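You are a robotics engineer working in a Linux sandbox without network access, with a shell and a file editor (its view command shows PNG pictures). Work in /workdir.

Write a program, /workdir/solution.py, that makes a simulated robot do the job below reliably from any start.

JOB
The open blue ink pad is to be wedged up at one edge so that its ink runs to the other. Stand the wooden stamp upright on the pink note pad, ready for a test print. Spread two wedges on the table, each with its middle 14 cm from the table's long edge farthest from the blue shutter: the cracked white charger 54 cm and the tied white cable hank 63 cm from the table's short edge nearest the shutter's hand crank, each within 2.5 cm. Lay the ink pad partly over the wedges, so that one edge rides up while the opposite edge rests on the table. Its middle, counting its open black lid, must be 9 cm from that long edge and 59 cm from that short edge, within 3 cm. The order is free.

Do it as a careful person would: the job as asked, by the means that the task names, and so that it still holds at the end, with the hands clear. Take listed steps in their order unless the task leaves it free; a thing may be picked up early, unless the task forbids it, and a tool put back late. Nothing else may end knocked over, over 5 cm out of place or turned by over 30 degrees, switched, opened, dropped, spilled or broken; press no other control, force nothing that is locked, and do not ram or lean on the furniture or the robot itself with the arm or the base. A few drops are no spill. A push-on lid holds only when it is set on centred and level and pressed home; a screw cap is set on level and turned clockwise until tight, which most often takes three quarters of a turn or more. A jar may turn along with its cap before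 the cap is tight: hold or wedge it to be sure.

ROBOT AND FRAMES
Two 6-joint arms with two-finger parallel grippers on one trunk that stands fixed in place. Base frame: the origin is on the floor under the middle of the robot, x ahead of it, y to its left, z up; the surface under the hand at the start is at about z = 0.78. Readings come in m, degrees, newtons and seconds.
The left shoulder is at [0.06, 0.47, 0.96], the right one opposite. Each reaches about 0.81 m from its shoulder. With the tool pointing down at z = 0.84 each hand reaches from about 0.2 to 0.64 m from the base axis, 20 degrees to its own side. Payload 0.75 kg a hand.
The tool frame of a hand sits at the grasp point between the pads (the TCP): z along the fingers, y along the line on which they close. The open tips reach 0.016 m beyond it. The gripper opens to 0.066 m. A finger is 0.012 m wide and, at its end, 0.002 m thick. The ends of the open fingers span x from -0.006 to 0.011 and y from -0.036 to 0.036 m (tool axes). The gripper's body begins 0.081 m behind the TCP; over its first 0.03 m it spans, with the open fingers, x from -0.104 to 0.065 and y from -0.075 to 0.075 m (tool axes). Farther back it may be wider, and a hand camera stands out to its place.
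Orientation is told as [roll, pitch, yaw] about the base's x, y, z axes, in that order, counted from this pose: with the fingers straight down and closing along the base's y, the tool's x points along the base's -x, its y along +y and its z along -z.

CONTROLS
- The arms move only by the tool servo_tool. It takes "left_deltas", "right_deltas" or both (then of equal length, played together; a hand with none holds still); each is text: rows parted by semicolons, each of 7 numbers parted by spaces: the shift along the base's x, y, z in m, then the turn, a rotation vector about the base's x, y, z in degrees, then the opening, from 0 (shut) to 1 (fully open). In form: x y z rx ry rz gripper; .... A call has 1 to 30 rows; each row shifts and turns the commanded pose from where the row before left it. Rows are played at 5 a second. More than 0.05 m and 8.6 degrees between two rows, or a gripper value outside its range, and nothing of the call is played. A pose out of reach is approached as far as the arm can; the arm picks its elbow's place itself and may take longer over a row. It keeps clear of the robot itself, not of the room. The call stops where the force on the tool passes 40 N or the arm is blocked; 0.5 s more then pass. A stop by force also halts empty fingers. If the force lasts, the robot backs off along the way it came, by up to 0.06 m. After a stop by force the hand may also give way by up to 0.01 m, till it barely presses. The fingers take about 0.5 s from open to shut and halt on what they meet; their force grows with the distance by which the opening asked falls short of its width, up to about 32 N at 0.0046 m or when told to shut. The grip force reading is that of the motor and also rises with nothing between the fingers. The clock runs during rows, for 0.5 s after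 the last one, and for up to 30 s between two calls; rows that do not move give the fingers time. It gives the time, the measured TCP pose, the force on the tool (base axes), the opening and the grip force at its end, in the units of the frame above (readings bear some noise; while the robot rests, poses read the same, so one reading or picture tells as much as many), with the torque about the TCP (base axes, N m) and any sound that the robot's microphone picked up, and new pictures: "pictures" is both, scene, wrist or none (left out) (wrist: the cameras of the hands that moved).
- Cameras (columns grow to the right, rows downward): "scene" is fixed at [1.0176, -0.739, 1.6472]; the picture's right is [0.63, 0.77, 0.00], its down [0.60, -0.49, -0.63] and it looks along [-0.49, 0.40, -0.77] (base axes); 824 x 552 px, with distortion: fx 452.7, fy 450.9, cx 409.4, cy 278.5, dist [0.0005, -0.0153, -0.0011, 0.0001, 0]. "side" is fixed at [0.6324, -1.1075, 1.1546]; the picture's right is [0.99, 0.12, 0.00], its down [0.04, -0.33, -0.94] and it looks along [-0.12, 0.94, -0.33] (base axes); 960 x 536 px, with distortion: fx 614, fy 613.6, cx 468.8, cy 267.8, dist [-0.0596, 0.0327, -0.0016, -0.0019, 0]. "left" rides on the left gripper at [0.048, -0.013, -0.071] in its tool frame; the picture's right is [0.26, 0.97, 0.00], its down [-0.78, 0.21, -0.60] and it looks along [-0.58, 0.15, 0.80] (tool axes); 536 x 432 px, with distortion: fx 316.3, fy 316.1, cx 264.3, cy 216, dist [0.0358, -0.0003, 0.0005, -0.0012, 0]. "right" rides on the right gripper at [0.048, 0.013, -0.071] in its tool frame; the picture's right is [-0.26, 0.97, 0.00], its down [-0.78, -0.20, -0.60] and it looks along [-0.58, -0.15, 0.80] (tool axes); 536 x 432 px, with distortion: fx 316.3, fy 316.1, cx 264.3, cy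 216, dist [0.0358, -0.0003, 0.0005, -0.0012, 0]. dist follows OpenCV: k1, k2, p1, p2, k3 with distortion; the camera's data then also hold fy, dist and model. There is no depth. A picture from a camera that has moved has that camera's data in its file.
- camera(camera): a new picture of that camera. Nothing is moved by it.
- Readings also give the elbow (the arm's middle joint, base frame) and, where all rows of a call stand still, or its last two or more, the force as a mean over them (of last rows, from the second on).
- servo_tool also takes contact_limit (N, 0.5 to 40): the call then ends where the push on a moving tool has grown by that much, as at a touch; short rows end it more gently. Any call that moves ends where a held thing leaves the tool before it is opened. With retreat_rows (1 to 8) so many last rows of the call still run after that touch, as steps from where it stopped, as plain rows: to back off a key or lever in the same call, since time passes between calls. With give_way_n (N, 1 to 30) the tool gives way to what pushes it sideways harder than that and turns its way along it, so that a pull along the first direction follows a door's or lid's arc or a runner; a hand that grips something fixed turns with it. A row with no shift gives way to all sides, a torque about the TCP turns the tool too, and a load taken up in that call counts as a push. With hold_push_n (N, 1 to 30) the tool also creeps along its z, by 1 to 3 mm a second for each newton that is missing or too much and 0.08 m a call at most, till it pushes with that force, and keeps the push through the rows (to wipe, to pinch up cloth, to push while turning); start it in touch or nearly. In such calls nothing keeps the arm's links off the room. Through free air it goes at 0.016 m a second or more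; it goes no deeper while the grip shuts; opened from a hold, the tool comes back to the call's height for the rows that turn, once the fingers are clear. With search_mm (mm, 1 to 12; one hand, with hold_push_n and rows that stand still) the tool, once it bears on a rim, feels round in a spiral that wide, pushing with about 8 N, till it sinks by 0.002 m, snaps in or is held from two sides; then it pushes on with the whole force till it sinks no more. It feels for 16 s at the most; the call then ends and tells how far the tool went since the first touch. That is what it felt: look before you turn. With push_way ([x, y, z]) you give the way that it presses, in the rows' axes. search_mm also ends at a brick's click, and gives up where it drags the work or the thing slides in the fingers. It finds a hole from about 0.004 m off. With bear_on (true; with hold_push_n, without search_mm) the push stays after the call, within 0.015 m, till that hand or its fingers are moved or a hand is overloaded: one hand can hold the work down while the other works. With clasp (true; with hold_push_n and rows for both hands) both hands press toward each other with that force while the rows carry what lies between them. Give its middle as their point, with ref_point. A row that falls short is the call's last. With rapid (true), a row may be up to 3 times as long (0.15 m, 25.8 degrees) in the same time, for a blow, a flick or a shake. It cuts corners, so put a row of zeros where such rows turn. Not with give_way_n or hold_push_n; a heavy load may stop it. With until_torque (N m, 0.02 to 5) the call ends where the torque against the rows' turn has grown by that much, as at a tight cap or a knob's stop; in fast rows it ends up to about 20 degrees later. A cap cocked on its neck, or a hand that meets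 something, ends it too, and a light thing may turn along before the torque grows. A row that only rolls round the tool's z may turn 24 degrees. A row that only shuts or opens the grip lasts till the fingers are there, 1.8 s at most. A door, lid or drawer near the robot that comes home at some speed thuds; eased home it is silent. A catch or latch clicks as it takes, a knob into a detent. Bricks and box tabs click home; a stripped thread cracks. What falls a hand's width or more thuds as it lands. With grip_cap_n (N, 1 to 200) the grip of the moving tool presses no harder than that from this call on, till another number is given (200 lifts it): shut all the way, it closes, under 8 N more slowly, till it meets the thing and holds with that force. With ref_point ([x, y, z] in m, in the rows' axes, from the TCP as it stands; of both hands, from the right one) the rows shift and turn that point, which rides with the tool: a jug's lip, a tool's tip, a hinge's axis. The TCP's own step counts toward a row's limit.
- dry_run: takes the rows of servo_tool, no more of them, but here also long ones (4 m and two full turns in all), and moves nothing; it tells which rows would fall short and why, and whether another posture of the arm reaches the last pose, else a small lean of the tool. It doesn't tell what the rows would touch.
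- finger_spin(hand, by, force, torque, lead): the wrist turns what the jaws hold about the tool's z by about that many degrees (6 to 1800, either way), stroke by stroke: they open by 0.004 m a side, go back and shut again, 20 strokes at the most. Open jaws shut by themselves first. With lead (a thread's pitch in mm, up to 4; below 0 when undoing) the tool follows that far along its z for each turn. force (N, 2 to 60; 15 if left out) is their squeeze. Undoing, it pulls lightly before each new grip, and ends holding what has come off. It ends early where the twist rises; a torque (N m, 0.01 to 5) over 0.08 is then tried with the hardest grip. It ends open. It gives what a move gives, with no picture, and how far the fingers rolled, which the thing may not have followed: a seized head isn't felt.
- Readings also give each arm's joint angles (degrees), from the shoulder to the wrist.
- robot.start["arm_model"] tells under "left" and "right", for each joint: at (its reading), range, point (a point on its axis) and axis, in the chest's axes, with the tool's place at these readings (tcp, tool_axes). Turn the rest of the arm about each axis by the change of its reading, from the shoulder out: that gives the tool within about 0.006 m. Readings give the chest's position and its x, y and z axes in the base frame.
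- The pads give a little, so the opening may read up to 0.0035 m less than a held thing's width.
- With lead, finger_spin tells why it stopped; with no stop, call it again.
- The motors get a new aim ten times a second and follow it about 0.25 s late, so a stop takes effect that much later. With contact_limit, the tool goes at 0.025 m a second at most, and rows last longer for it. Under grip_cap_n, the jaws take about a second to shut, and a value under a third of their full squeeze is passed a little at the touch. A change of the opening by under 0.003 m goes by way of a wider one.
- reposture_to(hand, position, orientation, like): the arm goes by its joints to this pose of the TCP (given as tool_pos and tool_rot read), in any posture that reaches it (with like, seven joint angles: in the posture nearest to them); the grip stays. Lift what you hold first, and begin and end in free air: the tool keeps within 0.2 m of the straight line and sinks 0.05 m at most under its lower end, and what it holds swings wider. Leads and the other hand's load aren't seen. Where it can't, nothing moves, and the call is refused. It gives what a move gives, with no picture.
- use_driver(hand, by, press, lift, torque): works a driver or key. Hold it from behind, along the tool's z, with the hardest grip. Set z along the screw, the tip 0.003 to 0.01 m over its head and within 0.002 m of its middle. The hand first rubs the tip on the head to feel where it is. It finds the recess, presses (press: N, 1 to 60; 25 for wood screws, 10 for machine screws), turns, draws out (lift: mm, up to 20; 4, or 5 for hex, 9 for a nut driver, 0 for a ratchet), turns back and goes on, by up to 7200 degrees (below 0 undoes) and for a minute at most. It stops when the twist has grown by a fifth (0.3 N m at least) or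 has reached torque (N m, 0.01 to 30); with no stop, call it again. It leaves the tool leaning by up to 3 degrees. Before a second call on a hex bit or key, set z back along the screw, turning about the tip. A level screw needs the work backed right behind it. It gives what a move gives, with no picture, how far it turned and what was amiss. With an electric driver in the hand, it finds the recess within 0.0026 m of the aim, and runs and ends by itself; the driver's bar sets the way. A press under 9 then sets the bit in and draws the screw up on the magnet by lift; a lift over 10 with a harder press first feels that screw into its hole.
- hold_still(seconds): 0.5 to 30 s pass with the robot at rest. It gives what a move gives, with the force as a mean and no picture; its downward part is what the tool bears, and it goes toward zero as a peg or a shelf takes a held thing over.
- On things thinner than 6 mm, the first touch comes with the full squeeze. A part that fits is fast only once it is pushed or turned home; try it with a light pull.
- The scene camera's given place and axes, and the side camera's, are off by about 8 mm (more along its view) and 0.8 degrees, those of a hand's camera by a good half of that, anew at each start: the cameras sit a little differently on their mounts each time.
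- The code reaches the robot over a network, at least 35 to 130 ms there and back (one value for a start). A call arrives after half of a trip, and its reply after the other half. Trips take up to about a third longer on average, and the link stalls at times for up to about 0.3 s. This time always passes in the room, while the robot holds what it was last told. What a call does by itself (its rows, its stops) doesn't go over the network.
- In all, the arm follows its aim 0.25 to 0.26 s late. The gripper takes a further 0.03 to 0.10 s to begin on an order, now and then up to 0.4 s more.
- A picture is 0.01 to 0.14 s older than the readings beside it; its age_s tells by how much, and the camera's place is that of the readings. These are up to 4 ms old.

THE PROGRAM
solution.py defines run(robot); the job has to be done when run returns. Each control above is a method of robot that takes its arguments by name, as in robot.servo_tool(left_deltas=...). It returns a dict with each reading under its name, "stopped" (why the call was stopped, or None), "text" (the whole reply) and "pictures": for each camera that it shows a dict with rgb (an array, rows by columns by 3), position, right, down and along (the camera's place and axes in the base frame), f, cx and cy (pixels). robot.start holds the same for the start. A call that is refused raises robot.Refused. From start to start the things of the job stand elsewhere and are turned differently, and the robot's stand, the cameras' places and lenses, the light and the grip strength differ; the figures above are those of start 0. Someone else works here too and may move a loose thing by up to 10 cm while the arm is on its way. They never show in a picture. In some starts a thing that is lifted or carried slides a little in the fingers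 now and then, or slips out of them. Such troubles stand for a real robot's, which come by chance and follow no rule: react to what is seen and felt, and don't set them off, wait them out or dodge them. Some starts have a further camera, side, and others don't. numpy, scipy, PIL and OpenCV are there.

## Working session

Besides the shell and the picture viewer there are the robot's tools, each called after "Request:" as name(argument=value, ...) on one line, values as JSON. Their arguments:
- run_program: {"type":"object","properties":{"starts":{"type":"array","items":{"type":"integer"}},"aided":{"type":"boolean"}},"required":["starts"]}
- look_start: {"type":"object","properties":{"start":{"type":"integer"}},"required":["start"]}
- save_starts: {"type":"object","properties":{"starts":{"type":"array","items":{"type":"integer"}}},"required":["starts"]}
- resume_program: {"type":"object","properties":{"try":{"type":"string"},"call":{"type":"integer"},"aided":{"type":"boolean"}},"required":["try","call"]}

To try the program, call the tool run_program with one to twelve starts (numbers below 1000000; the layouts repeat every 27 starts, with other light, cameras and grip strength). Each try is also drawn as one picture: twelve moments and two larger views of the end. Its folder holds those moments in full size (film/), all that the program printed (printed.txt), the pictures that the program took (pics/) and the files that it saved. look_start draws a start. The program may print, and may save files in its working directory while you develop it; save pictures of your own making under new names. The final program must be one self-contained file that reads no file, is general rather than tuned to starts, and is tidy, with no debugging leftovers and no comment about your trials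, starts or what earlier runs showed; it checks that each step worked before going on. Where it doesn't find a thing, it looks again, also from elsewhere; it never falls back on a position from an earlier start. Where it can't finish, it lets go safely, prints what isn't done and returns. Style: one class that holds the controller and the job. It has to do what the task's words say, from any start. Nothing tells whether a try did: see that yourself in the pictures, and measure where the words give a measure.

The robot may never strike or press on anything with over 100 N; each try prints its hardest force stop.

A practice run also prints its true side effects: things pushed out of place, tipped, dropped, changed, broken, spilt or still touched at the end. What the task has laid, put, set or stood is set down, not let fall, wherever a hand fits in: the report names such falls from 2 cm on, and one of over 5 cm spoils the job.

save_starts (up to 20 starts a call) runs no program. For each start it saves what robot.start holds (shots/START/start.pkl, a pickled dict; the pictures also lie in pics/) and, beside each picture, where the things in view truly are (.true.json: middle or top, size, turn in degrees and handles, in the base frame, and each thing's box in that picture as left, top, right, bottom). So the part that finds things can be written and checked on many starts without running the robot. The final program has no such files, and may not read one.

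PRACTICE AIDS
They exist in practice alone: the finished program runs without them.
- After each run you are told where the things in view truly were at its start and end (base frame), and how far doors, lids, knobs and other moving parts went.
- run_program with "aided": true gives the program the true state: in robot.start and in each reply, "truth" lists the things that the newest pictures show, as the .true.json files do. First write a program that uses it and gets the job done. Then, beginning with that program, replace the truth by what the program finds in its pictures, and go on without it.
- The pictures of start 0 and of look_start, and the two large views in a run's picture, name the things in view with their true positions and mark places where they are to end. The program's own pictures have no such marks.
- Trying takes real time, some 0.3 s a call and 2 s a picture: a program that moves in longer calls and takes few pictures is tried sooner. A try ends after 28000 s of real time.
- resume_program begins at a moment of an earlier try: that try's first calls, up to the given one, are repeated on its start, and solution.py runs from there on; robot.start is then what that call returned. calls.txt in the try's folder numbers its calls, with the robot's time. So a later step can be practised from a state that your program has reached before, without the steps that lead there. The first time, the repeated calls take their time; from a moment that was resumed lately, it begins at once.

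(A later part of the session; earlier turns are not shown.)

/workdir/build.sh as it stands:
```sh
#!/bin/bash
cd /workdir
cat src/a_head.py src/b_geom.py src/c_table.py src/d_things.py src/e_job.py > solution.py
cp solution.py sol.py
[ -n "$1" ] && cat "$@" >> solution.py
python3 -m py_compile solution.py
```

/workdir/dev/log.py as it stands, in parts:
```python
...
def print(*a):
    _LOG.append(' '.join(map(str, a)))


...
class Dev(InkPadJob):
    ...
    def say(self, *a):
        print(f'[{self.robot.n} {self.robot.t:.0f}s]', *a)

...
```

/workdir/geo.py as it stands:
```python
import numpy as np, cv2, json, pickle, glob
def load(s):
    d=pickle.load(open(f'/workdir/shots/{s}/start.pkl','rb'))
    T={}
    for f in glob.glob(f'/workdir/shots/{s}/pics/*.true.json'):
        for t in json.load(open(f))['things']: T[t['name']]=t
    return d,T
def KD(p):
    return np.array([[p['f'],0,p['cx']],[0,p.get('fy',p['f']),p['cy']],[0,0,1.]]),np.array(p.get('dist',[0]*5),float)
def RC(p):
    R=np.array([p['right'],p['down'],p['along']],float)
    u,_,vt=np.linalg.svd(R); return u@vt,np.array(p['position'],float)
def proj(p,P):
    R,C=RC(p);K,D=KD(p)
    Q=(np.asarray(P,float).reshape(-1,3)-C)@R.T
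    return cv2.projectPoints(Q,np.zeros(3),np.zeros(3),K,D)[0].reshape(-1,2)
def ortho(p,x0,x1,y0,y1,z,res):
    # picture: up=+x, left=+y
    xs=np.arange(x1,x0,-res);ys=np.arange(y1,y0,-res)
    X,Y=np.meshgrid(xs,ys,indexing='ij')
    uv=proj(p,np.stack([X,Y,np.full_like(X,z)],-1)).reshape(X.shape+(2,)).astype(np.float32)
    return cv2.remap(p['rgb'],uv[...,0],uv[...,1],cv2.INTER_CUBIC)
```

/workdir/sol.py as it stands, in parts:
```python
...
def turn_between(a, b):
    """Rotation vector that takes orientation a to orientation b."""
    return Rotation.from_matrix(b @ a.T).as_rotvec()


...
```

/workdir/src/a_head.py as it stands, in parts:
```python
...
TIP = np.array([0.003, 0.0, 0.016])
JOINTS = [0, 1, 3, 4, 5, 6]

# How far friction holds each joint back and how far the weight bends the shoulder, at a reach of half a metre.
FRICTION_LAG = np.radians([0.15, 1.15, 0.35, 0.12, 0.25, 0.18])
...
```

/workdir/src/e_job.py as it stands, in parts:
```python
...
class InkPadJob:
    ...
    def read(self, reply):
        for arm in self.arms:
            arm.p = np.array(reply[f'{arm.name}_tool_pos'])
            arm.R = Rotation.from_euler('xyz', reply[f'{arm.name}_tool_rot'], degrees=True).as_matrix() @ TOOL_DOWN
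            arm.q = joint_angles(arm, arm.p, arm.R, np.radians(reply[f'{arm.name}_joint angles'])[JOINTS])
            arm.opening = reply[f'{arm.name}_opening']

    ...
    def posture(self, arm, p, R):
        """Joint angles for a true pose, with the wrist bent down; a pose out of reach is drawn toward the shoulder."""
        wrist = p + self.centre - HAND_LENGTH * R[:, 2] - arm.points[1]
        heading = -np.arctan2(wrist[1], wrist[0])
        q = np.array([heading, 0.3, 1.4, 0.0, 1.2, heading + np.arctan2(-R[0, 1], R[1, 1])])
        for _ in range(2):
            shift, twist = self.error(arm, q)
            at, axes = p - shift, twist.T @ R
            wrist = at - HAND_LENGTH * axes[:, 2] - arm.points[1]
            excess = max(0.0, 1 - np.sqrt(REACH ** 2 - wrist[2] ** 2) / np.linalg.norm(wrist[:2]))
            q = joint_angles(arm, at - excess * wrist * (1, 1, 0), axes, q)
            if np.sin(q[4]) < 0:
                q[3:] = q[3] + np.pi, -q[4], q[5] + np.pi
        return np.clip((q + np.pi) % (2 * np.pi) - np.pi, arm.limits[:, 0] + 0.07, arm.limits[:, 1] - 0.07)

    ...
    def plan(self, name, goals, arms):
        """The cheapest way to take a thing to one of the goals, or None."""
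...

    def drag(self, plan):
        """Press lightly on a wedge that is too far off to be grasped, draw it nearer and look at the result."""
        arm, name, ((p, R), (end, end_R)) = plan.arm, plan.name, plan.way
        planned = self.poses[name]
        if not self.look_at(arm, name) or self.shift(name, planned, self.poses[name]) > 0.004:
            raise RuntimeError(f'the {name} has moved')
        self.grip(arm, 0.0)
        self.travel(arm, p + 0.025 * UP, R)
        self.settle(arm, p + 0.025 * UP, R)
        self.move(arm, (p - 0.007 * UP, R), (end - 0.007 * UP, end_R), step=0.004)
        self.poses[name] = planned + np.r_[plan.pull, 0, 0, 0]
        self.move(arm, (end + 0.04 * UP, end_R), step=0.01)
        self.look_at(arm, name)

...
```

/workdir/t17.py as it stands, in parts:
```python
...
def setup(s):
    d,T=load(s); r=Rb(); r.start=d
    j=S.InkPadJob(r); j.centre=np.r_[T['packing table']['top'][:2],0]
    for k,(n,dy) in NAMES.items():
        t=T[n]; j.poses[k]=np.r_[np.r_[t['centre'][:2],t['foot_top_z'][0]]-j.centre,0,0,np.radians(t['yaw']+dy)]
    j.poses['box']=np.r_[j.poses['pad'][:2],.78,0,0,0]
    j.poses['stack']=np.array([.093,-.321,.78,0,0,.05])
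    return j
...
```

```bash
cd /workdir && cat t34.py t35.py dev/log.py dev/peek2.py; cat t17.py
```

```text
import numpy as np,sys,pickle,sol as S
from t17 import setup
from multiprocessing import Pool
def cases(per=40):
    rng=np.random.default_rng(1); out=[]
    for s in range(27):
        j=setup(s)
        for name in ('charger','hank','stamp'):
            n=0
            while n<per:
                a,d=rng.uniform(0,2*np.pi),rng.uniform(.05,.1)
                pose=j.poses[name]+(d*np.cos(a),d*np.sin(a),0,0,0,rng.uniform(-.3,.3))
                if S.gap(np.concatenate(S.bodies(name,pose)),j.obstacles(name))<.015 or (abs(pose[:2])>S.TABLE/2-.04).any(): continue
                n+=1; out.append((s,name,pose,min(np.linalg.norm(pose[:2]+j.centre[:2]-arm.points[1][:2]) for arm in j.arms)))
    return out
def one(c):
    s,name,pose,far=c
    j=setup(s); j.poses[name]=pose; log=[]
    def transfer(plan,goals):
        log.append((plan.name,goals==j.goals,round(float(plan.cost),1),round(float(np.degrees(np.arccos(-plan.pick[1][2,2]))))))
        j.poses[plan.name]=plan.goal
    j.transfer=transfer
    if hasattr(j,"drag"):
        def fetch(plan):
            log.append((plan.name,"drag",round(float(np.degrees(np.arccos(-plan.way[0][1][2,2])))),np.degrees(j.posture(plan.arm,*plan.way[0])).round().tolist())); j.poses[plan.name]=j.poses[plan.name]+np.r_[plan.pull,0,0,0]
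        j.drag=fetch
    for k in range(10):
        if not j.undone() or not j.step(): break
    return j.undone(),log
if __name__=='__main__':
    C=cases()
    for name in ('charger','hank','stamp'):
        f=np.array([c[3] for c in C if c[1]==name]); print(name,{t:round(float((f>t).mean()),4) for t in (.68,.7,.72,.74,.76,.78,.8)},f.max().round(3))
    lo=float(sys.argv[1]); hi=float(sys.argv[2]); every=int(sys.argv[3])
    F=sorted([c for c in C if lo<c[3]<hi],key=lambda c:c[3])[::every]
    with Pool(2) as P: R=P.map(one,F)
    print(len(F),'failed',sum(bool(u) for u,_ in R))
    for c,(u,log) in zip(F,R):
        if u or len(sys.argv)>4: print(c[0],c[1],'%.3f'%c[3],'yaw %.0f'%np.degrees(c[2][5]),u,[l for l in log if l[0]==c[1]])
import numpy as np,sol as S,t34,sys,time
from t17 import setup
np.set_printoptions(precision=3,suppress=True,linewidth=200)
C=t34.cases()
for s,name,far in ((5,'charger',.757),(20,'charger',.753),(23,'hank',.760),(9,'hank',.767)):
    c=min((c for c in C if c[:2]==(s,name)),key=lambda c:abs(c[3]-far))
    j=setup(s); j.poses[name]=pose=c[2]
    for k in ('charger','hank','stamp'):
        if k!=name: j.poses[k]=j.goals(k)[0][1]
    t=time.time(); P=j.plan_drag(name); print(s,name,far,pose[:2],P and [np.degrees(j.posture(P.arm,*w)).round() for w in P.way],time.time()-t)
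    for arm in j.arms:
        away = pose[:3] + j.centre - arm.points[1]
        if np.linalg.norm(away[:2])>.78: continue
        heading = np.arctan2(away[1], away[0]); tips=np.concatenate(S.fingers(0))
        m,h=S.MODELS[name].top
        hold=pose[:3]+S.axes_of(pose)@(m+np.sign(-away@S.axes_of(pose))*h)
        for lean in np.linspace(.725,.95,4):
          for pl,le in ((hold,lean),(hold+S.yawed(heading)@(-.06,0,0),lean-.2)):
            R = S.yawed(heading) @ S.turn((0, -le, 0)) @ S.TOOL_DOWN
            p = pl - R @ tips[(tips @ R[2]).argmin()]
            print('   ',arm.name,'%.0f'%np.degrees(le),'stretch %.3f'%np.linalg.norm(p+j.centre-.2*R[:,2]-arm.points[1]),np.degrees(j.posture(arm,p,R)).round(),round(S.hand_gap(p,R,.066,j.obstacles(name)),3),round(j.pose_cost(arm,name,p,R,j.obstacles(name)),1))


# ======== DEV
import pickle, time as _time
_NAMES = {'pad': ('ink pad', 0), 'notes': ('sticky notes', 0), 'stamp': ('rubber stamp', 0),
          'charger': ('cracked wall charger', -90), 'hank': ('tied cable hank', 90)}


_LOG = []
_print = print


def print(*a):
    _LOG.append(' '.join(map(str, a)))


class Spy:
    def __init__(self, robot):
        self._r, self.start, self.Refused = robot, robot.start, robot.Refused
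        self.truth, self.n, self.last, self.t = {}, 0, robot.start, 0.0
        self.note(robot.start)

    def note(self, reply):
        self.last = reply
        self.t = reply.get('time_s', self.t)
        for t in reply.get('truth') or []:
            self.truth[t['name']] = t

    def __getattr__(self, name):
        def call(**kw):
            reply = getattr(self._r, name)(**kw)
            self.n += 1
            self.note(reply)
            if reply.get('stopped'):
                print(f'  [{self.n}] STOP', reply['stopped'])
            for line in reply.get('text', '').split('\n'):
                if 'sound' in line or 'thud' in line:
                    print(f'  [{self.n}]', line[:150])
            return reply
        return call


_locate = locate
_LIKE = [0]
VERBOSE = False


def locate(view, *a):
    r = _locate(view, *a)
    _LIKE[0] = view.memo.get('likeness', 0) * (1 if r else -1)
    return r


class Dev(InkPadJob):
    records, moves = [], []

    def say(self, *a):
        print(f'[{self.robot.n} {self.robot.t:.0f}s]', *a)

    def fmt(self, name, pose):
        if pose is None:
            return 'None'
        mid = pose[:3] + axes_of(pose) @ (0, 0, {'pad': .008, 'notes': .005, 'stamp': .039, 'charger': .013, 'hank': .008}.get(name, 0))
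        s = '%.0f %.0f %.0f r%.0f p%.0f y%.0f' % (*(1000 * (mid - TABLE_Z * UP)), *np.degrees(pose[3:5]), (np.degrees(pose[5]) + 180) % 360 - 180)
        t = self.robot.truth.get(_NAMES.get(name, ('', 0))[0])
        if t and 'packing table' in self.robot.truth:
            c = np.array(t['centre']) - np.r_[self.robot.truth['packing table']['top'][:2], 0]
            s += ' | err %.0f %.0f %.0f y%.0f tilt%s' % (*(1000 * (mid - c)), (np.degrees(pose[5]) - t['yaw'] - _NAMES[name][1] + 180) % 360 - 180, t['tilt'])
        return s

    def spot(self, view, name, hiders, near=None, rests=None, trust=0.0):
        known = self.poses.get(name)
        pose = super().spot(view, name, hiders, near, rests, trust)
        hand = view.rgb.shape[1] < 700
        if hand or pose is None or (known is not None and self.shift(name, known, pose) > 0.008):
            v = blanked(view, [body for other in hiders if other in self.poses and other not in (name, 'notes') and (name, other) != ('pad', 'box') for body in bodies(other, self.poses[other])])
            at = pose if pose is not None else known
            fits = [likeness(v, name, at[None], hidden=h)[0] for h in (0, UNSEEN)] if at is not None else [0, 0]
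            self.say('  spot', 'hand' if hand else 'scene', name, '%.2f/%.2f' % tuple(fits), self.fmt(name, pose), 'loc %.2f' % _LIKE[0] if hand else '')
        return pose

    def hand_view(self, arm, *a, **k):
        _LIKE[0] = 0
        view = super().hand_view(arm, *a, **k)
        self.records.append(dict(n=self.robot.n, arm=arm.name, R=view.R, C=view.C, rgb=view.rgb.astype(np.uint8), f=view.f, c=view.c, dist=view.dist,
                                 hand=self.hand(arm), opening=arm.opening, poses={k: v.copy() for k, v in self.poses.items()}, truth=dict(self.robot.truth),
                                 like=_LIKE[0], q=arm.q, read=(arm.p, arm.R), load=arm.load and vars(arm.load)))
        return view

    def score(self):
        self.robot.camera(camera='scene')
        T = self.robot.truth
        if 'packing table' not in T:
            return
        at = {k: np.array(T[n]['centre']) - np.r_[T['packing table']['top'][:2], TABLE_Z] for k, (n, _) in _NAMES.items() if n in T}
        out = ['%s %.0f,%.0f z%.0f t%s y%.0f' % (k, *(1000 * (at[k][:2] - (TARGETS[k] if k in TARGETS else at['notes'][:2]))), 1000 * at[k][2], T[_NAMES[k][0]]['tilt'], T[_NAMES[k][0]]['yaw'] + _NAMES[k][1])
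               for k in ('charger', 'hank', 'stamp', 'pad') if k in at]
        print('SCORE', ' | '.join(out))

    def survey(self):
        first = not self.poses
        super().survey()
        self.say('survey', '; '.join(f'{n} {self.fmt(n, self.poses.get(n))}' for n in _NAMES if first or n in self.undone()), 'undone', self.undone())

    def move(self, arm, *poses, **k):
        q0 = arm.q
        try:
            super().move(arm, *poses, **k)
        except RuntimeError:
            self.say('    MOVE FAILED', arm.name, 'from', np.round(np.degrees(q0)), 'via', [np.round(np.degrees(self.posture(arm, *x))).tolist() for x in poses], 'at', self.robot.last.get(arm.name + '_joint angles'),
                     'off', np.round(1000 * (arm.p - arm.aim[0])), np.round(np.degrees(turn_between(arm.aim[1], arm.R))), 'F', self.robot.last.get(arm.name + '_ft_force'), self.robot.last['text'][:300].replace('\n', ' '))
            raise
        p, R = self.hand(arm)
        e, a = 1000 * (p - poses[-1][0]), np.degrees(turn_between(poses[-1][1], R))
        self.moves.append(np.r_[e, a, 1000 * np.linalg.norm(poses[-1][0] - self.hand(arm, q0)[0]), np.degrees(arm.q[5] - q0[5]), np.linalg.norm(self.hand(arm, self.posture(arm, *poses[-1]))[0] - poses[-1][0]), self.robot.n])
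        if VERBOSE or np.linalg.norm(e) > 14 or np.linalg.norm(a) > 4:
            self.say('    move', arm.name, np.round(1000 * poses[-1][0]), 'err', np.round(e), np.round(a, 1), 'q', np.round(np.degrees(arm.q)),
                     'want', np.round(np.degrees(self.posture(arm, *poses[-1]))), 'F', self.robot.last.get(arm.name + '_ft_force'), 'o %.4f' % arm.opening)

    def descend(self, arm, p, R, within):
        n, before = self.robot.n, self.hand(arm)[0] - p
        super().descend(arm, p, R, within)
        at, axes = self.hand(arm)
        self.say('  descend', arm.load.name if arm.load else 'empty', 'x%d' % (self.robot.n - n), 'from', np.round(1000 * before), 'err', np.round(1000 * (at - p)), np.round(np.degrees(turn_between(R, axes)), 1), 'F', self.robot.last.get(arm.name + '_ft_force'))

    def pick(self, arm, name, p, R, skew):
        self.say('pick', name, arm.name, 'skew %.0f' % np.degrees(skew), 'lean %.0f roll %.0f' % (np.degrees(np.arccos(min(1, -R[2, 2]))), np.degrees(np.arcsin(R[2, 1]))), np.round(np.degrees(self.posture(arm, p, R))))
        super().pick(arm, name, p, R, skew)
        self.say('  held %.4f' % arm.opening)

    def put(self, arm, name, goal):
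        self.say('put', name, self.fmt(name, goal).split('|')[0])
        super().put(arm, name, goal)

    def let_go(self, arm, opening, *a):
        self.say('  let go from %.4f' % arm.opening, 'F', self.robot.last.get(arm.name + '_ft_force'))
        super().let_go(arm, opening, *a)


def run(robot):
    job = Dev(Spy(robot))
    t = _time.process_time()
    try:
        job.run()
    finally:
        print('cpu %.0f s, robot %.0f s, calls %d' % (_time.process_time() - t, job.robot.t, job.robot.n))
        job.score()
        open('log.txt', 'w').write('\n'.join(_LOG) + '\n')
        _print('\n'.join(line[:150] for line in _LOG if line[0] not in '[ ' or 'STOP' in line or 'thud' in line)[-900:])
        pickle.dump(dict(records=job.records, moves=job.moves, centre=job.centre, scene=job.scene and (job.scene.R, job.scene.C), map=job.map), open('records.pkl', 'wb'))


def run(robot):
    import pickle
    if 'arm_model' not in robot.start: _print('no model')
    job = Dev(Spy(robot))
    job.centre = np.array([0.627065, 0.057037, 0.0])
    job.poses = {'stack': np.array([0.092475, -0.320519, 0.78, 0.0, -0.0, 0.035757]), 'pad': np.array([-0.257364, 0.187032, 0.841, 0.0, 0.0, 0.00153]), 'box': np.array([-0.257364, 0.187032, 0.78, 0.0, 0.0, 0.00153]), 'sheet': np.array([0.106758, 0.085563, 0.78, 0.0, 0.0, 0.12397]), 'notes': np.array([-0.265927, -0.429908, 0.78, 0.0, 0.0, 2.124917]), 'stamp': np.array([-0.115607, -0.382878, 0.78, 0.0, 0.0, 5.700883]), 'hank': np.array([-0.091398, -0.173185, 0.78, 0.0, 0.0, 3.156836]), 'charger': np.array([-0.284134, -0.114647, 0.78, 0.0, 0.0, 2.655774])}
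    arm = job.arms[0]
    keep = arm.q, arm.p, arm.R
    arm.q, arm.p, arm.R = np.array([0.841797, 0.33619, 1.631828, 0.007532, 1.174024, 0.038888]), np.array([0.3465, 0.147, 0.9078]), np.array([[-0.697165, 0.716893, -0.005005], [0.716911, 0.697148, -0.004867], [-0.0, -0.006981, -0.999976]])
    job.learn_error(arm, np.array([-0.278361, 0.101622, 0.906884]), np.array([[-0.717217, 0.696801, -0.008303], [0.69564, 0.716622, 0.050372], [0.041049, 0.030352, -0.998696]]))
    arm.q, arm.p, arm.R = np.array([1.106623, 0.664647, 0.997437, 0.040127, 1.450312, 0.003319]), np.array([0.293, -0.0134, 0.9326]), np.array([[-0.455344, 0.890038, -0.022222], [0.889821, 0.454118, -0.04467], [-0.029666, -0.040114, -0.998755]])
    job.learn_error(arm, np.array([-0.330034, -0.058688, 0.930759]), np.array([[-0.487657, 0.872977, -0.010068], [0.872922, 0.487747, 0.010482], [0.014061, -0.003677, -0.999894]]))
    arm.q, arm.p, arm.R = np.array([0.846142, 0.339799, 1.642907, 0.039851, 1.129567, 0.001176]), np.array([0.3442, 0.138, 0.9034]), np.array([[-0.676578, 0.736339, -0.006906], [0.735773, 0.675621, -0.046626], [-0.029666, -0.036628, -0.998889]])
    job.learn_error(arm, np.array([-0.281096, 0.092617, 0.902164]), np.array([[-0.69655, 0.717421, -0.011152], [0.717375, 0.696636, 0.008412], [0.013804, -0.002141, -0.999902]]))
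    arm.q, arm.p, arm.R = np.array([1.105259, 0.669239, 0.986505, 0.033438, 1.453582, -0.007601]), np.array([0.2956, -0.014, 0.9334]), np.array([[-0.445953, 0.894933, -0.014886], [0.894442, 0.444969, -0.044449], [-0.033155, -0.033137, -0.998901]])
    job.learn_error(arm, np.array([-0.327536, -0.059263, 0.931575]), np.array([[-0.479118, 0.877746, -0.002863], [0.877686, 0.47912, 0.010525], [0.01061, 0.00253, -0.999941]]))
    arm.q, arm.p, arm.R = np.array([0.838235, 0.32677, 1.647891, 0.05124, 1.125366, -0.003078]), np.array([0.3453, 0.1389, 0.9078]), np.array([[-0.682674, 0.7307, -0.005815], [0.729522, 0.681075, -0.062729], [-0.041876, -0.047065, -0.998014]])
    job.learn_error(arm, np.array([-0.28017, 0.093453, 0.906451]), np.array([[-0.702344, 0.711752, -0.011021], [0.711833, 0.702307, -0.007594], [0.002335, -0.013179, -0.99991]]))
    arm.q, arm.p, arm.R = np.array([1.10988, 0.664, 0.994048, 0.026328, 1.449413, -0.003997]), np.array([0.2943, -0.0138, 0.9339]), np.array([[-0.444364, 0.895811, -0.007935], [0.895166, 0.443665, -0.042888], [-0.034899, -0.026161, -0.999048]])
    job.learn_error(arm, np.array([-0.328792, -0.059043, 0.932085]), np.array([[-0.477693, 0.878518, 0.00391], [0.878486, 0.477622, 0.011821], [0.008517, 0.009082, -0.999922]]))
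    arm.q, arm.p, arm.R = keep
    plan = job.plan('charger', job.goals('charger'), [arm])
    p, R, _ = plan.pick
    play = job.play
    def stepwise(arm, rows, **o):
        for k in range(0, len(rows), 30):
            _print(len(rows), np.round(np.array(rows)[k:k+30:3] * (1000, 1000, 1000, 1, 1, 1)).tolist())
        return play(arm, rows, **o)
    job.play = stepwise
    try:
        job.travel(arm, p - 0.065 * R[:, 2] + 0.015 * R[:, 0], R)
    except RuntimeError as e:
        _print(e)
    _print(np.degrees(arm.limits).round())
    _print('\n'.join(_LOG))
import numpy as np, pickle, time, sys
import sol as S
from geo import load
class Rb: pass
NAMES={'pad':('ink pad',0),'notes':('sticky notes',0),'stamp':('rubber stamp',0),'charger':('cracked wall charger',-90),'hank':('tied cable hank',90)}
def setup(s):
    d,T=load(s); r=Rb(); r.start=d
    j=S.InkPadJob(r); j.centre=np.r_[T['packing table']['top'][:2],0]
    for k,(n,dy) in NAMES.items():
        t=T[n]; j.poses[k]=np.r_[np.r_[t['centre'][:2],t['foot_top_z'][0]]-j.centre,0,0,np.radians(t['yaw']+dy)]
    j.poses['box']=np.r_[j.poses['pad'][:2],.78,0,0,0]
    j.poses['stack']=np.array([.093,-.321,.78,0,0,.05])
    return j
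if __name__=='__main__':
  for s in (range(int(sys.argv[1]),int(sys.argv[2])) if len(sys.argv)==3 else map(int,sys.argv[1].split(','))):
    j=setup(s); t=time.time(); log=[]
    def transfer(plan,goals):
        p,R,sk=plan.pick; a=plan.arm; st=S.twisted(plan.name,j.poses[plan.name],sk)
        ch=S.axes_of(plan.goal)@S.axes_of(st).T
        p2,R2=ch@(p-st[:3])+plan.goal[:3],ch@R
        q=np.degrees(j.posture(a,p,R)); q2=np.degrees(j.posture(a,p2,R2))
        log.append(f"{plan.name[:3]}{'*' if goals!=j.goals else ''} {a.name[0]} c{plan.cost:.1f} lean{np.degrees(np.arccos(-R[2,2])):.0f} roll{np.degrees(np.arcsin(R[2,1])):.0f} sk{np.degrees(sk):.0f} J3 {q[2]:.0f}/{q2[2]:.0f} J6 {q[5]:.0f}/{q2[5]:.0f} yaw{np.degrees(plan.goal[5]):.0f}")
        j.poses[plan.name]=plan.goal
    j.transfer=transfer
    for k in range(8):
        if not j.undone() or not j.step(): break
    print(s,' | '.join(log),j.undone(),round(time.time()-t,1),flush=True)
```

```bash
cd /workdir && time python3 t35.py 2>&1 | tail -50; python3 -c "
from t17 import setup
import numpy as np
j=setup(5); print(np.degrees(j.arms[0].limits).round(), np.degrees(j.arms[1].limits).round())"
```

```text
    right 30 stretch 0.598 [38. 66. 31.  1. 54. -1.] 0.043 inf
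    right 46 stretch 0.608 [38. 66. 31.  1. 35. -2.] 0.036 inf
    right 34 stretch 0.583 [38. 60. 42.  1. 43. -1.] 0.039 0.0
    right 50 stretch 0.597 [38. 66. 31.  1. 29. -2.] 0.028 inf
    right 39 stretch 0.570 [38. 57. 51.  1. 33. -2.] 0.036 0.0
    right 54 stretch 0.587 [38. 66. 40.  2. 19. -3.] 0.02 inf
    right 43 stretch 0.557 [38. 55. 58.  2. 25. -2.] 0.033 0.3
20 charger 0.753 [ 0.082 -0.093] [array([30., 62., 47., -1., 21.,  1.]), array([33., 53., 59., -3., 30.,  5.])] 1.7925243377685547
    right 42 stretch 0.592 [30. 65. 36. -0. 37.  0.] 0.013 inf
    right 30 stretch 0.569 [30. 55. 51. -0. 43.  0.] 0.011 0.4
    right 46 stretch 0.579 [30. 62. 45. -0. 27.  0.] 0.011 0.4
    right 34 stretch 0.554 [30. 52. 59. -0. 35.  0.] 0.011 0.4
    right 50 stretch 0.568 [30. 60. 52. -0. 19.  0.] 0.011 0.5
    right 39 stretch 0.540 [30. 50. 65. -0. 26.  0.] 0.012 0.3
    right 54 stretch 0.558 [30. 58. 57. -0. 10.  0.] 0.012 inf
    right 43 stretch 0.527 [30. 49. 70. -0. 18.  0.] 0.011 0.5
23 hank 0.76 [ 0.082 -0.057] None 8.871746063232422
    left 42 stretch 0.604 [39. 66. 31. -1. 39.  2.] 0.033 inf
    left 30 stretch 0.581 [40. 60. 44. -1. 46.  2.] 0.053 0.0
    left 46 stretch 0.592 [39. 66. 35. -2. 31.  2.] 0.026 inf
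    left 34 stretch 0.567 [40. 56. 53. -1. 37.  2.] 0.046 0.0
    left 50 stretch 0.581 [40. 64. 44. -2. 22.  3.] 0.018 inf
    left 39 stretch 0.553 [40. 54. 59. -2. 28.  2.] 0.038 0.0
    left 54 stretch 0.571 [40. 63. 50. -4. 13.  5.] 0.01 inf
    left 43 stretch 0.540 [40. 52. 65. -3. 20.  3.] 0.031 0.1
    right 42 stretch 0.606 [40. 66. 31. -2. 39.  3.] 0.033 inf
    right 30 stretch 0.582 [40. 60. 43. -2. 47.  3.] 0.046 0.0
    right 46 stretch 0.594 [40. 66. 34. -3. 32.  4.] 0.026 inf
    right 34 stretch 0.568 [40. 57. 52. -2. 37.  4.] 0.046 0.0
    right 50 stretch 0.583 [40. 65. 43. -5. 22.  6.] 0.018 inf
    right 39 stretch 0.554 [40. 54. 59. -3. 29.  5.] 0.038 0.0
    right 54 stretch 0.573 [40. 63. 49. -8. 13.  9.] 0.01 inf
    right 43 stretch 0.542 [40. 52. 64. -5. 20.  6.] 0.031 0.1
9 hank 0.767 [-0.013 -0.049] None 8.945554256439209
    left 42 stretch 0.606 [39. 66. 31. -2. 39.  2.] 0.033 inf
    left 30 stretch 0.582 [39. 60. 43. -1. 47.  2.] 0.044 0.0
    left 46 stretch 0.593 [39. 66. 34. -2. 32.  3.] 0.026 inf
    left 34 stretch 0.568 [39. 57. 52. -1. 37.  2.] 0.037 0.0
    left 50 stretch 0.582 [39. 65. 43. -3. 22.  4.] 0.018 inf
    left 39 stretch 0.554 [39. 54. 59. -2. 28.  3.] 0.031 0.0
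    left 54 stretch 0.572 [39. 63. 49. -6. 13.  6.] 0.01 inf
    left 43 stretch 0.541 [39. 52. 64. -3. 20.  4.] 0.025 0.1
    right 42 stretch 0.611 [40. 66. 30. -2. 39.  3.] 0.033 inf
    right 30 stretch 0.588 [40. 62. 39. -1. 49.  3.] 0.053 0.0
    right 46 stretch 0.599 [40. 66. 30. -3. 34.  3.] 0.026 inf
    right 34 stretch 0.573 [40. 58. 49. -2. 39.  3.] 0.046 0.0
    right 50 stretch 0.588 [40. 66. 39. -4. 24.  5.] 0.018 inf
    right 39 stretch 0.560 [40. 56. 56. -3. 30.  4.] 0.038 0.0
    right 54 stretch 0.578 [40. 65. 46. -6. 15.  7.] 0.01 inf
    right 43 stretch 0.547 [40. 54. 62. -4. 21.  5.] 0.031 0.1
[[-175.  175.]
 [-104.   70.]
 [   2.  178.]
 [-175.  175.]
 [-105.  126.]
 [-175.  175.]] [[-175.  175.]
 [-104.   70.]
 [   2.  178.]
 [-175.  175.]
 [-105.  126.]
 [-175.  175.]]
real	0m39.250s
user	0m39.221s
sys	0m0.191s
```

```bash
cd /workdir && python3 - <<'E'
import re
s=open('src/e_job.py').read()
s=s.replace("""        return np.clip((q + np.pi) % (2 * np.pi) - np.pi, arm.limits[:, 0] + 0.07, arm.limits[:, 1] - 0.07)""",
"""        return np.clip((q + np.pi) % (2 * np.pi) - np.pi, *(arm.limits + 0.6 * LIMIT_MARGINS).T)""")
s=s.replace("""        if np.linalg.norm(at - p) > 0.003 or np.linalg.norm(turn_between(axes, R)) > 0.02 or q[4] < 0.3 \\
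                or (q < arm.limits[:, 0] + 0.12).any() or (q > arm.limits[:, 1] - 0.12).any():
            return np.inf""",
"""        reached = np.linalg.norm(at - p) < 0.003 and np.linalg.norm(turn_between(axes, R)) < 0.02
        if not reached or q[4] < 0.3 or (q != q.clip(*(arm.limits + LIMIT_MARGINS).T)).any():
            return np.inf""")
open('src/e_job.py','w').write(s)
s=open('src/a_head.py').read()
s=s.replace("JOINTS = [0, 1, 3, 4, 5, 6]\n","JOINTS = [0, 1, 3, 4, 5, 6]\nLIMIT_MARGINS = np.outer([0.12, 0.04, 0.12, 0.12, 0.12, 0.12], (1, -1))\n")
open('src/a_head.py','w').write(s)
E
./build.sh && (time python3 t34.py .7 .9 3) 2>&1 | tail -30
```

```text
charger {0.68: 0.1278, 0.7: 0.0963, 0.72: 0.0639, 0.74: 0.038, 0.76: 0.0102, 0.78: 0.0028, 0.8: 0.0} 0.789
hank {0.68: 0.1713, 0.7: 0.1296, 0.72: 0.0796, 0.74: 0.0435, 0.76: 0.0185, 0.78: 0.0037, 0.8: 0.0} 0.788
stamp {0.68: 0.0009, 0.7: 0.0, 0.72: 0.0, 0.74: 0.0, 0.76: 0.0, 0.78: 0.0, 0.8: 0.0} 0.683
82 failed 3
23 hank 0.780 yaw 2 ['hank', 'pad'] []
20 charger 0.782 yaw 4 ['charger', 'pad'] []
20 charger 0.789 yaw 2 ['charger', 'pad'] []

real	3m10.676s
user	6m5.313s
sys	0m0.673s
```

```bash
cd /workdir && ls runs | tail -8; cat runs/029_start5/log.txt | cut -c1-170 | head -60; head -30 runs/029_start5/calls.txt | cut -c1-150
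```

```text
026_start12
027_start12
028_start18
028_start5
029_start18
029_start25
029_start5
029_start9
[4 6s] survey pad -180 292 69 r0 p0 y-1 | err -0 2 -0 y-1 tilt0; notes -226 -147 5 r0 p0 y-171 | err 0 -0 -0 y2 tilt0; stamp -177 -287 39 r0 p0 y89 | err -1 0 -0 y-171 ti
[8 25s]   spot hand charger 0.92/0.93 -111 -77 13 r0 p0 y-151 | err -2 -0 -0 y-1 tilt0 loc 0.95
[8 25s] pick charger right skew 0 lean 46 roll -7 [ 45.  54.  66. -43.  22.  49.]
[10 31s]   spot hand charger 0.53/0.71 -5 -35 13 r0 p0 y27 | err 13 4 -0 y180 tilt0 loc 0.71
Looking again, because the charger has moved.
[10 31s]   let go from 0.0660 F [1.1, 2.8, 5.1]
[13 39s] survey pad -180 292 69 r0 p0 y-1 | err -0 2 -0 y-1 tilt0; stamp -177 -287 39 r0 p0 y89 | err -1 0 -0 y-171 tilt0; charger -5 -35 13 r0 p0 y27 | err 13 4 -0 y180 
[17 56s]   spot hand hank 0.77/0.77 -113 -140 8 r0 p0 y179 | err -1 -0 -0 y179 tilt0 loc 0.89
[17 56s] pick hank right skew 0 lean 26 roll 0 [ 42.  55.  56. -20.  50.  55.]
[19 61s]   spot hand hank 0.63/0.65 -112 -141 8 r0 p0 y-180 | err 0 -1 -0 y-180 tilt0 loc -0.62
[23 70s]   descend empty x1 from [-15.  -1.  32.] err [-1.  0. -1.] [ 0.1  0.2 -0.2] F [-17.1, -13.7, 4.3]
[25 73s]   held 0.0183
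[27 77s] put hank -249 -21 8 r0 p0 y-174 
[31 83s]   descend hank x1 from [ 0. -0. 17.] err [1. 1. 3.] [ 0.1 -0.3  0.3] F [2.1, 5.0, 6.6]
[32 84s]   let go from 0.0184 F [3.5, 6.8, -1.1]
[37 93s]   spot hand hank 0.77/0.77 -248 -18 8 r0 p0 y-175 | err 0 1 -0 y180 tilt0 loc 0.93
[39 100s] survey pad -180 292 69 r0 p0 y-1 | err -0 2 -0 y-1 tilt0; stamp -177 -287 39 r0 p0 y89 | err -1 0 -0 y-171 tilt0; charger -5 -35 13 r0 p0 y27 | err 13 4 -0 y180
[41 112s]   spot hand notes 1.00/1.00 -226 -147 5 r0 p0 y-172 | err 0 -0 -0 y1 tilt0 loc 0.90
[43 117s]   spot hand stamp 0.94/0.94 -175 -288 39 r0 p0 y72 | err 1 -1 -0 y172 tilt0 loc 0.90
[43 117s] pick stamp right skew 0 lean 0 roll 0 [27. 37. 78.  3. 64. 15.]
[45 122s]   spot hand stamp 0.95/0.95 -175 -289 39 r-0 p0 y74 | err 1 -2 -0 y174 tilt0 loc 0.92
[48 129s]   descend empty x1 from [-1.  1. 36.] err [-0. -0.  0.] [ 0.1 -0.   0. ] F [2.6, 1.6, 5.2]
[50 132s]   held 0.0262
[52 136s]   spot hand notes 0.35/0.74 -223 -149 5 r0 p0 y-173 | err 3 -2 -0 y0 tilt0 loc -0.60
[52 136s] put stamp -226 -147 49 r0 p0 y98 
[54 141s]   descend stamp x1 from [-0. -0. 15.] err [1. 0. 3.] [-0.1 -0.2  0.1] F [1.0, 0.2, 9.8]
[55 142s]   let go from 0.0262 F [3.8, 2.6, -0.3]
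[60 150s]   spot hand stamp 0.94/0.94 -225 -147 49 r0 p0 y-75 | err 1 -0 -0 y1 tilt0 loc 0.93
[62 157s] survey pad -180 292 69 r0 p0 y-1 | err -0 2 -0 y-1 tilt0; charger -5 -35 13 r0 p0 y27 | err 13 4 -0 y180 tilt0 undone ['charger', 'pad']
Not done: charger, pad.
cpu 52 s, robot 157 s, calls 62
SCORE charger 222,-109 z13 t0 y-153 | hank -8,1 z8 t0 y5 | stamp 0,0 z49 t0 y-76 | pad 110,270 z69 t0 y0
1 2.9 s servo_tool
2 6.2 s servo_tool
3 6.4 s camera
4 7.3 s camera
5 17.9 s servo_tool
6 18.8 s servo_tool
7 24.0 s servo_tool
8 24.8 s servo_tool
9 30.0 s servo_tool
10 30.9 s servo_tool
11 33.5 s servo_tool
12 38.9 s servo_tool
13 39.0 s camera
14 50.4 s servo_tool
15 51.3 s servo_tool
16 54.6 s servo_tool
17 55.5 s servo_tool
18 60.4 s servo_tool
19 61.2 s servo_tool
20 64.2 s servo_tool
21 65.7 s servo_tool
22 66.8 s servo_tool
23 69.5 s servo_tool
24 70.9 s servo_tool
25 72.6 s servo_tool
26 76.2 s servo_tool
27 77.1 s servo_tool
28 78.8 s servo_tool
29 79.9 s servo_tool
30 81.0 s servo_tool
```

```bash
cd /workdir && python3 - <<'E'
s=open('dev/log.py').read()
s=s.replace("""    def put(self, arm, name, goal):""","""    def drag(self, plan):
        self.say('drag', plan.name, plan.arm.name, 'pull', np.round(1000 * plan.pull), [np.round(np.degrees(self.posture(plan.arm, *w))).tolist() for w in plan.way])
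        global VERBOSE
        VERBOSE = True
        try:
            super().drag(plan)
        finally:
            VERBOSE = False

    def put(self, arm, name, goal):""")
open('dev/log.py','w').write(s)
E
./build.sh dev/log.py
```

```text
(no output)
```

Request:
resume_program(try="029_start5", call=62, aided=true)

```text
start 5: the program ran to its end; ended at 837 s after 193 calls; force stops 17, the hardest at 40 N; side effects: none; picture: runs/030_start5/film.png
truly, at the start (base frame, m): rubber stamp middle [0.504, -0.237, 0.819], turned -100.0 degrees; sticky notes middle [0.454, -0.097, 0.785], turned -173.0 degrees; cracked wall charger middle [0.571, -0.027, 0.793], turned -60.0 degrees; packing table top [0.68, 0.05, 0.78], turned -90.0 degrees; tied cable hank middle [0.568, -0.09, 0.788], turned -90.0 degrees; ink pad middle [0.5, 0.34, 0.849], turned 0.0 degrees; flap of the unsealed speaker box middle [0.5, 0.275, 0.812], turned to 0.0 degrees (shut 0.0, open 70.0); unsealed speaker box middle [0.5, 0.34, 0.811], turned 0.0 degrees; seal label middle [0.707, -0.232, 0.899], turned 94.0 degrees; seal end of the sealed speaker box marked f middle [0.711, -0.232, 0.903], turned to 90.0 degrees (shut 0.0, open 90.0); flap of the sealed speaker box marked f middle [0.708, -0.231, 0.874], turned to -0.0 degrees (shut 0.0, open 70.0); seal label middle [0.707, -0.229, 0.837], turned 97.0 degrees; seal end of the loosely sealed speaker box middle [0.707, -0.321, 0.907], turned to 22.0 degrees (shut 0.0, open 90.0); seal label middle [0.705, -0.321, 0.899], turned 95.0 degrees; flap of the sealed speaker box marked d middle [0.709, -0.23, 0.812], turned to 0.0 degrees (shut 0.0, open 70.0); flap of the loosely sealed speaker box middle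 [0.707, -0.322, 0.874], turned to -0.0 degrees (shut 0.0, open 70.0)
truly, at the end (base frame, m): rubber stamp middle [0.454, -0.096, 0.829], turned -76.0 degrees; sticky notes middle [0.454, -0.097, 0.785], turned -172.0 degrees; cracked wall charger middle [0.447, 0.121, 0.793], turned 5.0 degrees; packing table top [0.68, 0.05, 0.78], turned -90.0 degrees; tied cable hank middle [0.432, 0.031, 0.788], turned -85.0 degrees; ink pad middle [0.5, 0.34, 0.849], turned 0.0 degrees; unsealed speaker box middle [0.5, 0.34, 0.811], turned 0.0 degrees; flap of the unsealed speaker box middle [0.5, 0.275, 0.812], turned to 0.0 degrees (shut 0.0, open 70.0)
truly, parts that move: flap of the unsealed speaker box turns from 0 (shut) to 70 (open) degrees: 0 at the start, 0 to 0 on the way, 0 at the end; seal end of the sealed speaker box marked f turns from 0 (shut) to 90 (open) degrees: 90 at the start, 90 to 90 on the way, 90 at the end; flap of the sealed speaker box marked f turns from 0 (shut) to 70 (open) degrees: -0 at the start, -0 to -0 on the way, -0 at the end; seal end of the loosely sealed speaker box turns from 0 (shut) to 90 (open) degrees: 22 at the start, 22 to 22 on the way, 22 at the end; flap of the sealed speaker box marked d turns from 0 (shut) to 70 (open) degrees: 0 at the start, 0 to 0 on the way, 0 at the end; flap of the loosely sealed speaker box turns from 0 (shut) to 70 (open) degrees: -0 at the start, -0 to -0 on the way, -0 at the end; second strip of backing paper turns from 0 (shut) to 100 (open) degrees: -4 at the start, -4 to -4 on the way, -4 at the end; end of the label in the tenth column of the first  turns from 0 (shut) to 90 (open) degrees: -0 at the start, -0 to -0 on the way, -0 at the end
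oking again, because the left arm stopped: stopped in row 3 (left hand): the force on the tool passed its limit at 40 N (the readings are from after
  [132] STOP stopped in row 3 (left hand): the force on the tool passed its limit at 40 N (the readings are from after the stop); the commanded pose i
Looking again, because the left arm stopped: stopped in row 3 (left hand): the force on the tool passed its limit at 40 N (the readings are from after
  [134] STOP stopped in row 3 (left hand): the force on the tool passed its limit at 40 N (the readings are from after the stop); the commanded pose i
Looking again, because the left arm stopped: stopped in row 3 (left hand): the force on the tool passed its limit at 40 N (the readings are from after
Not done: pad.
cpu 255 s, robot 837 s, calls 192
SCORE charger 7,1 z13 t0 y-85 | hank -8,1 z8 t0 y5 | stamp 0,1 z49 t0 y-76 | pad 110,270 z69 t0 y0
```

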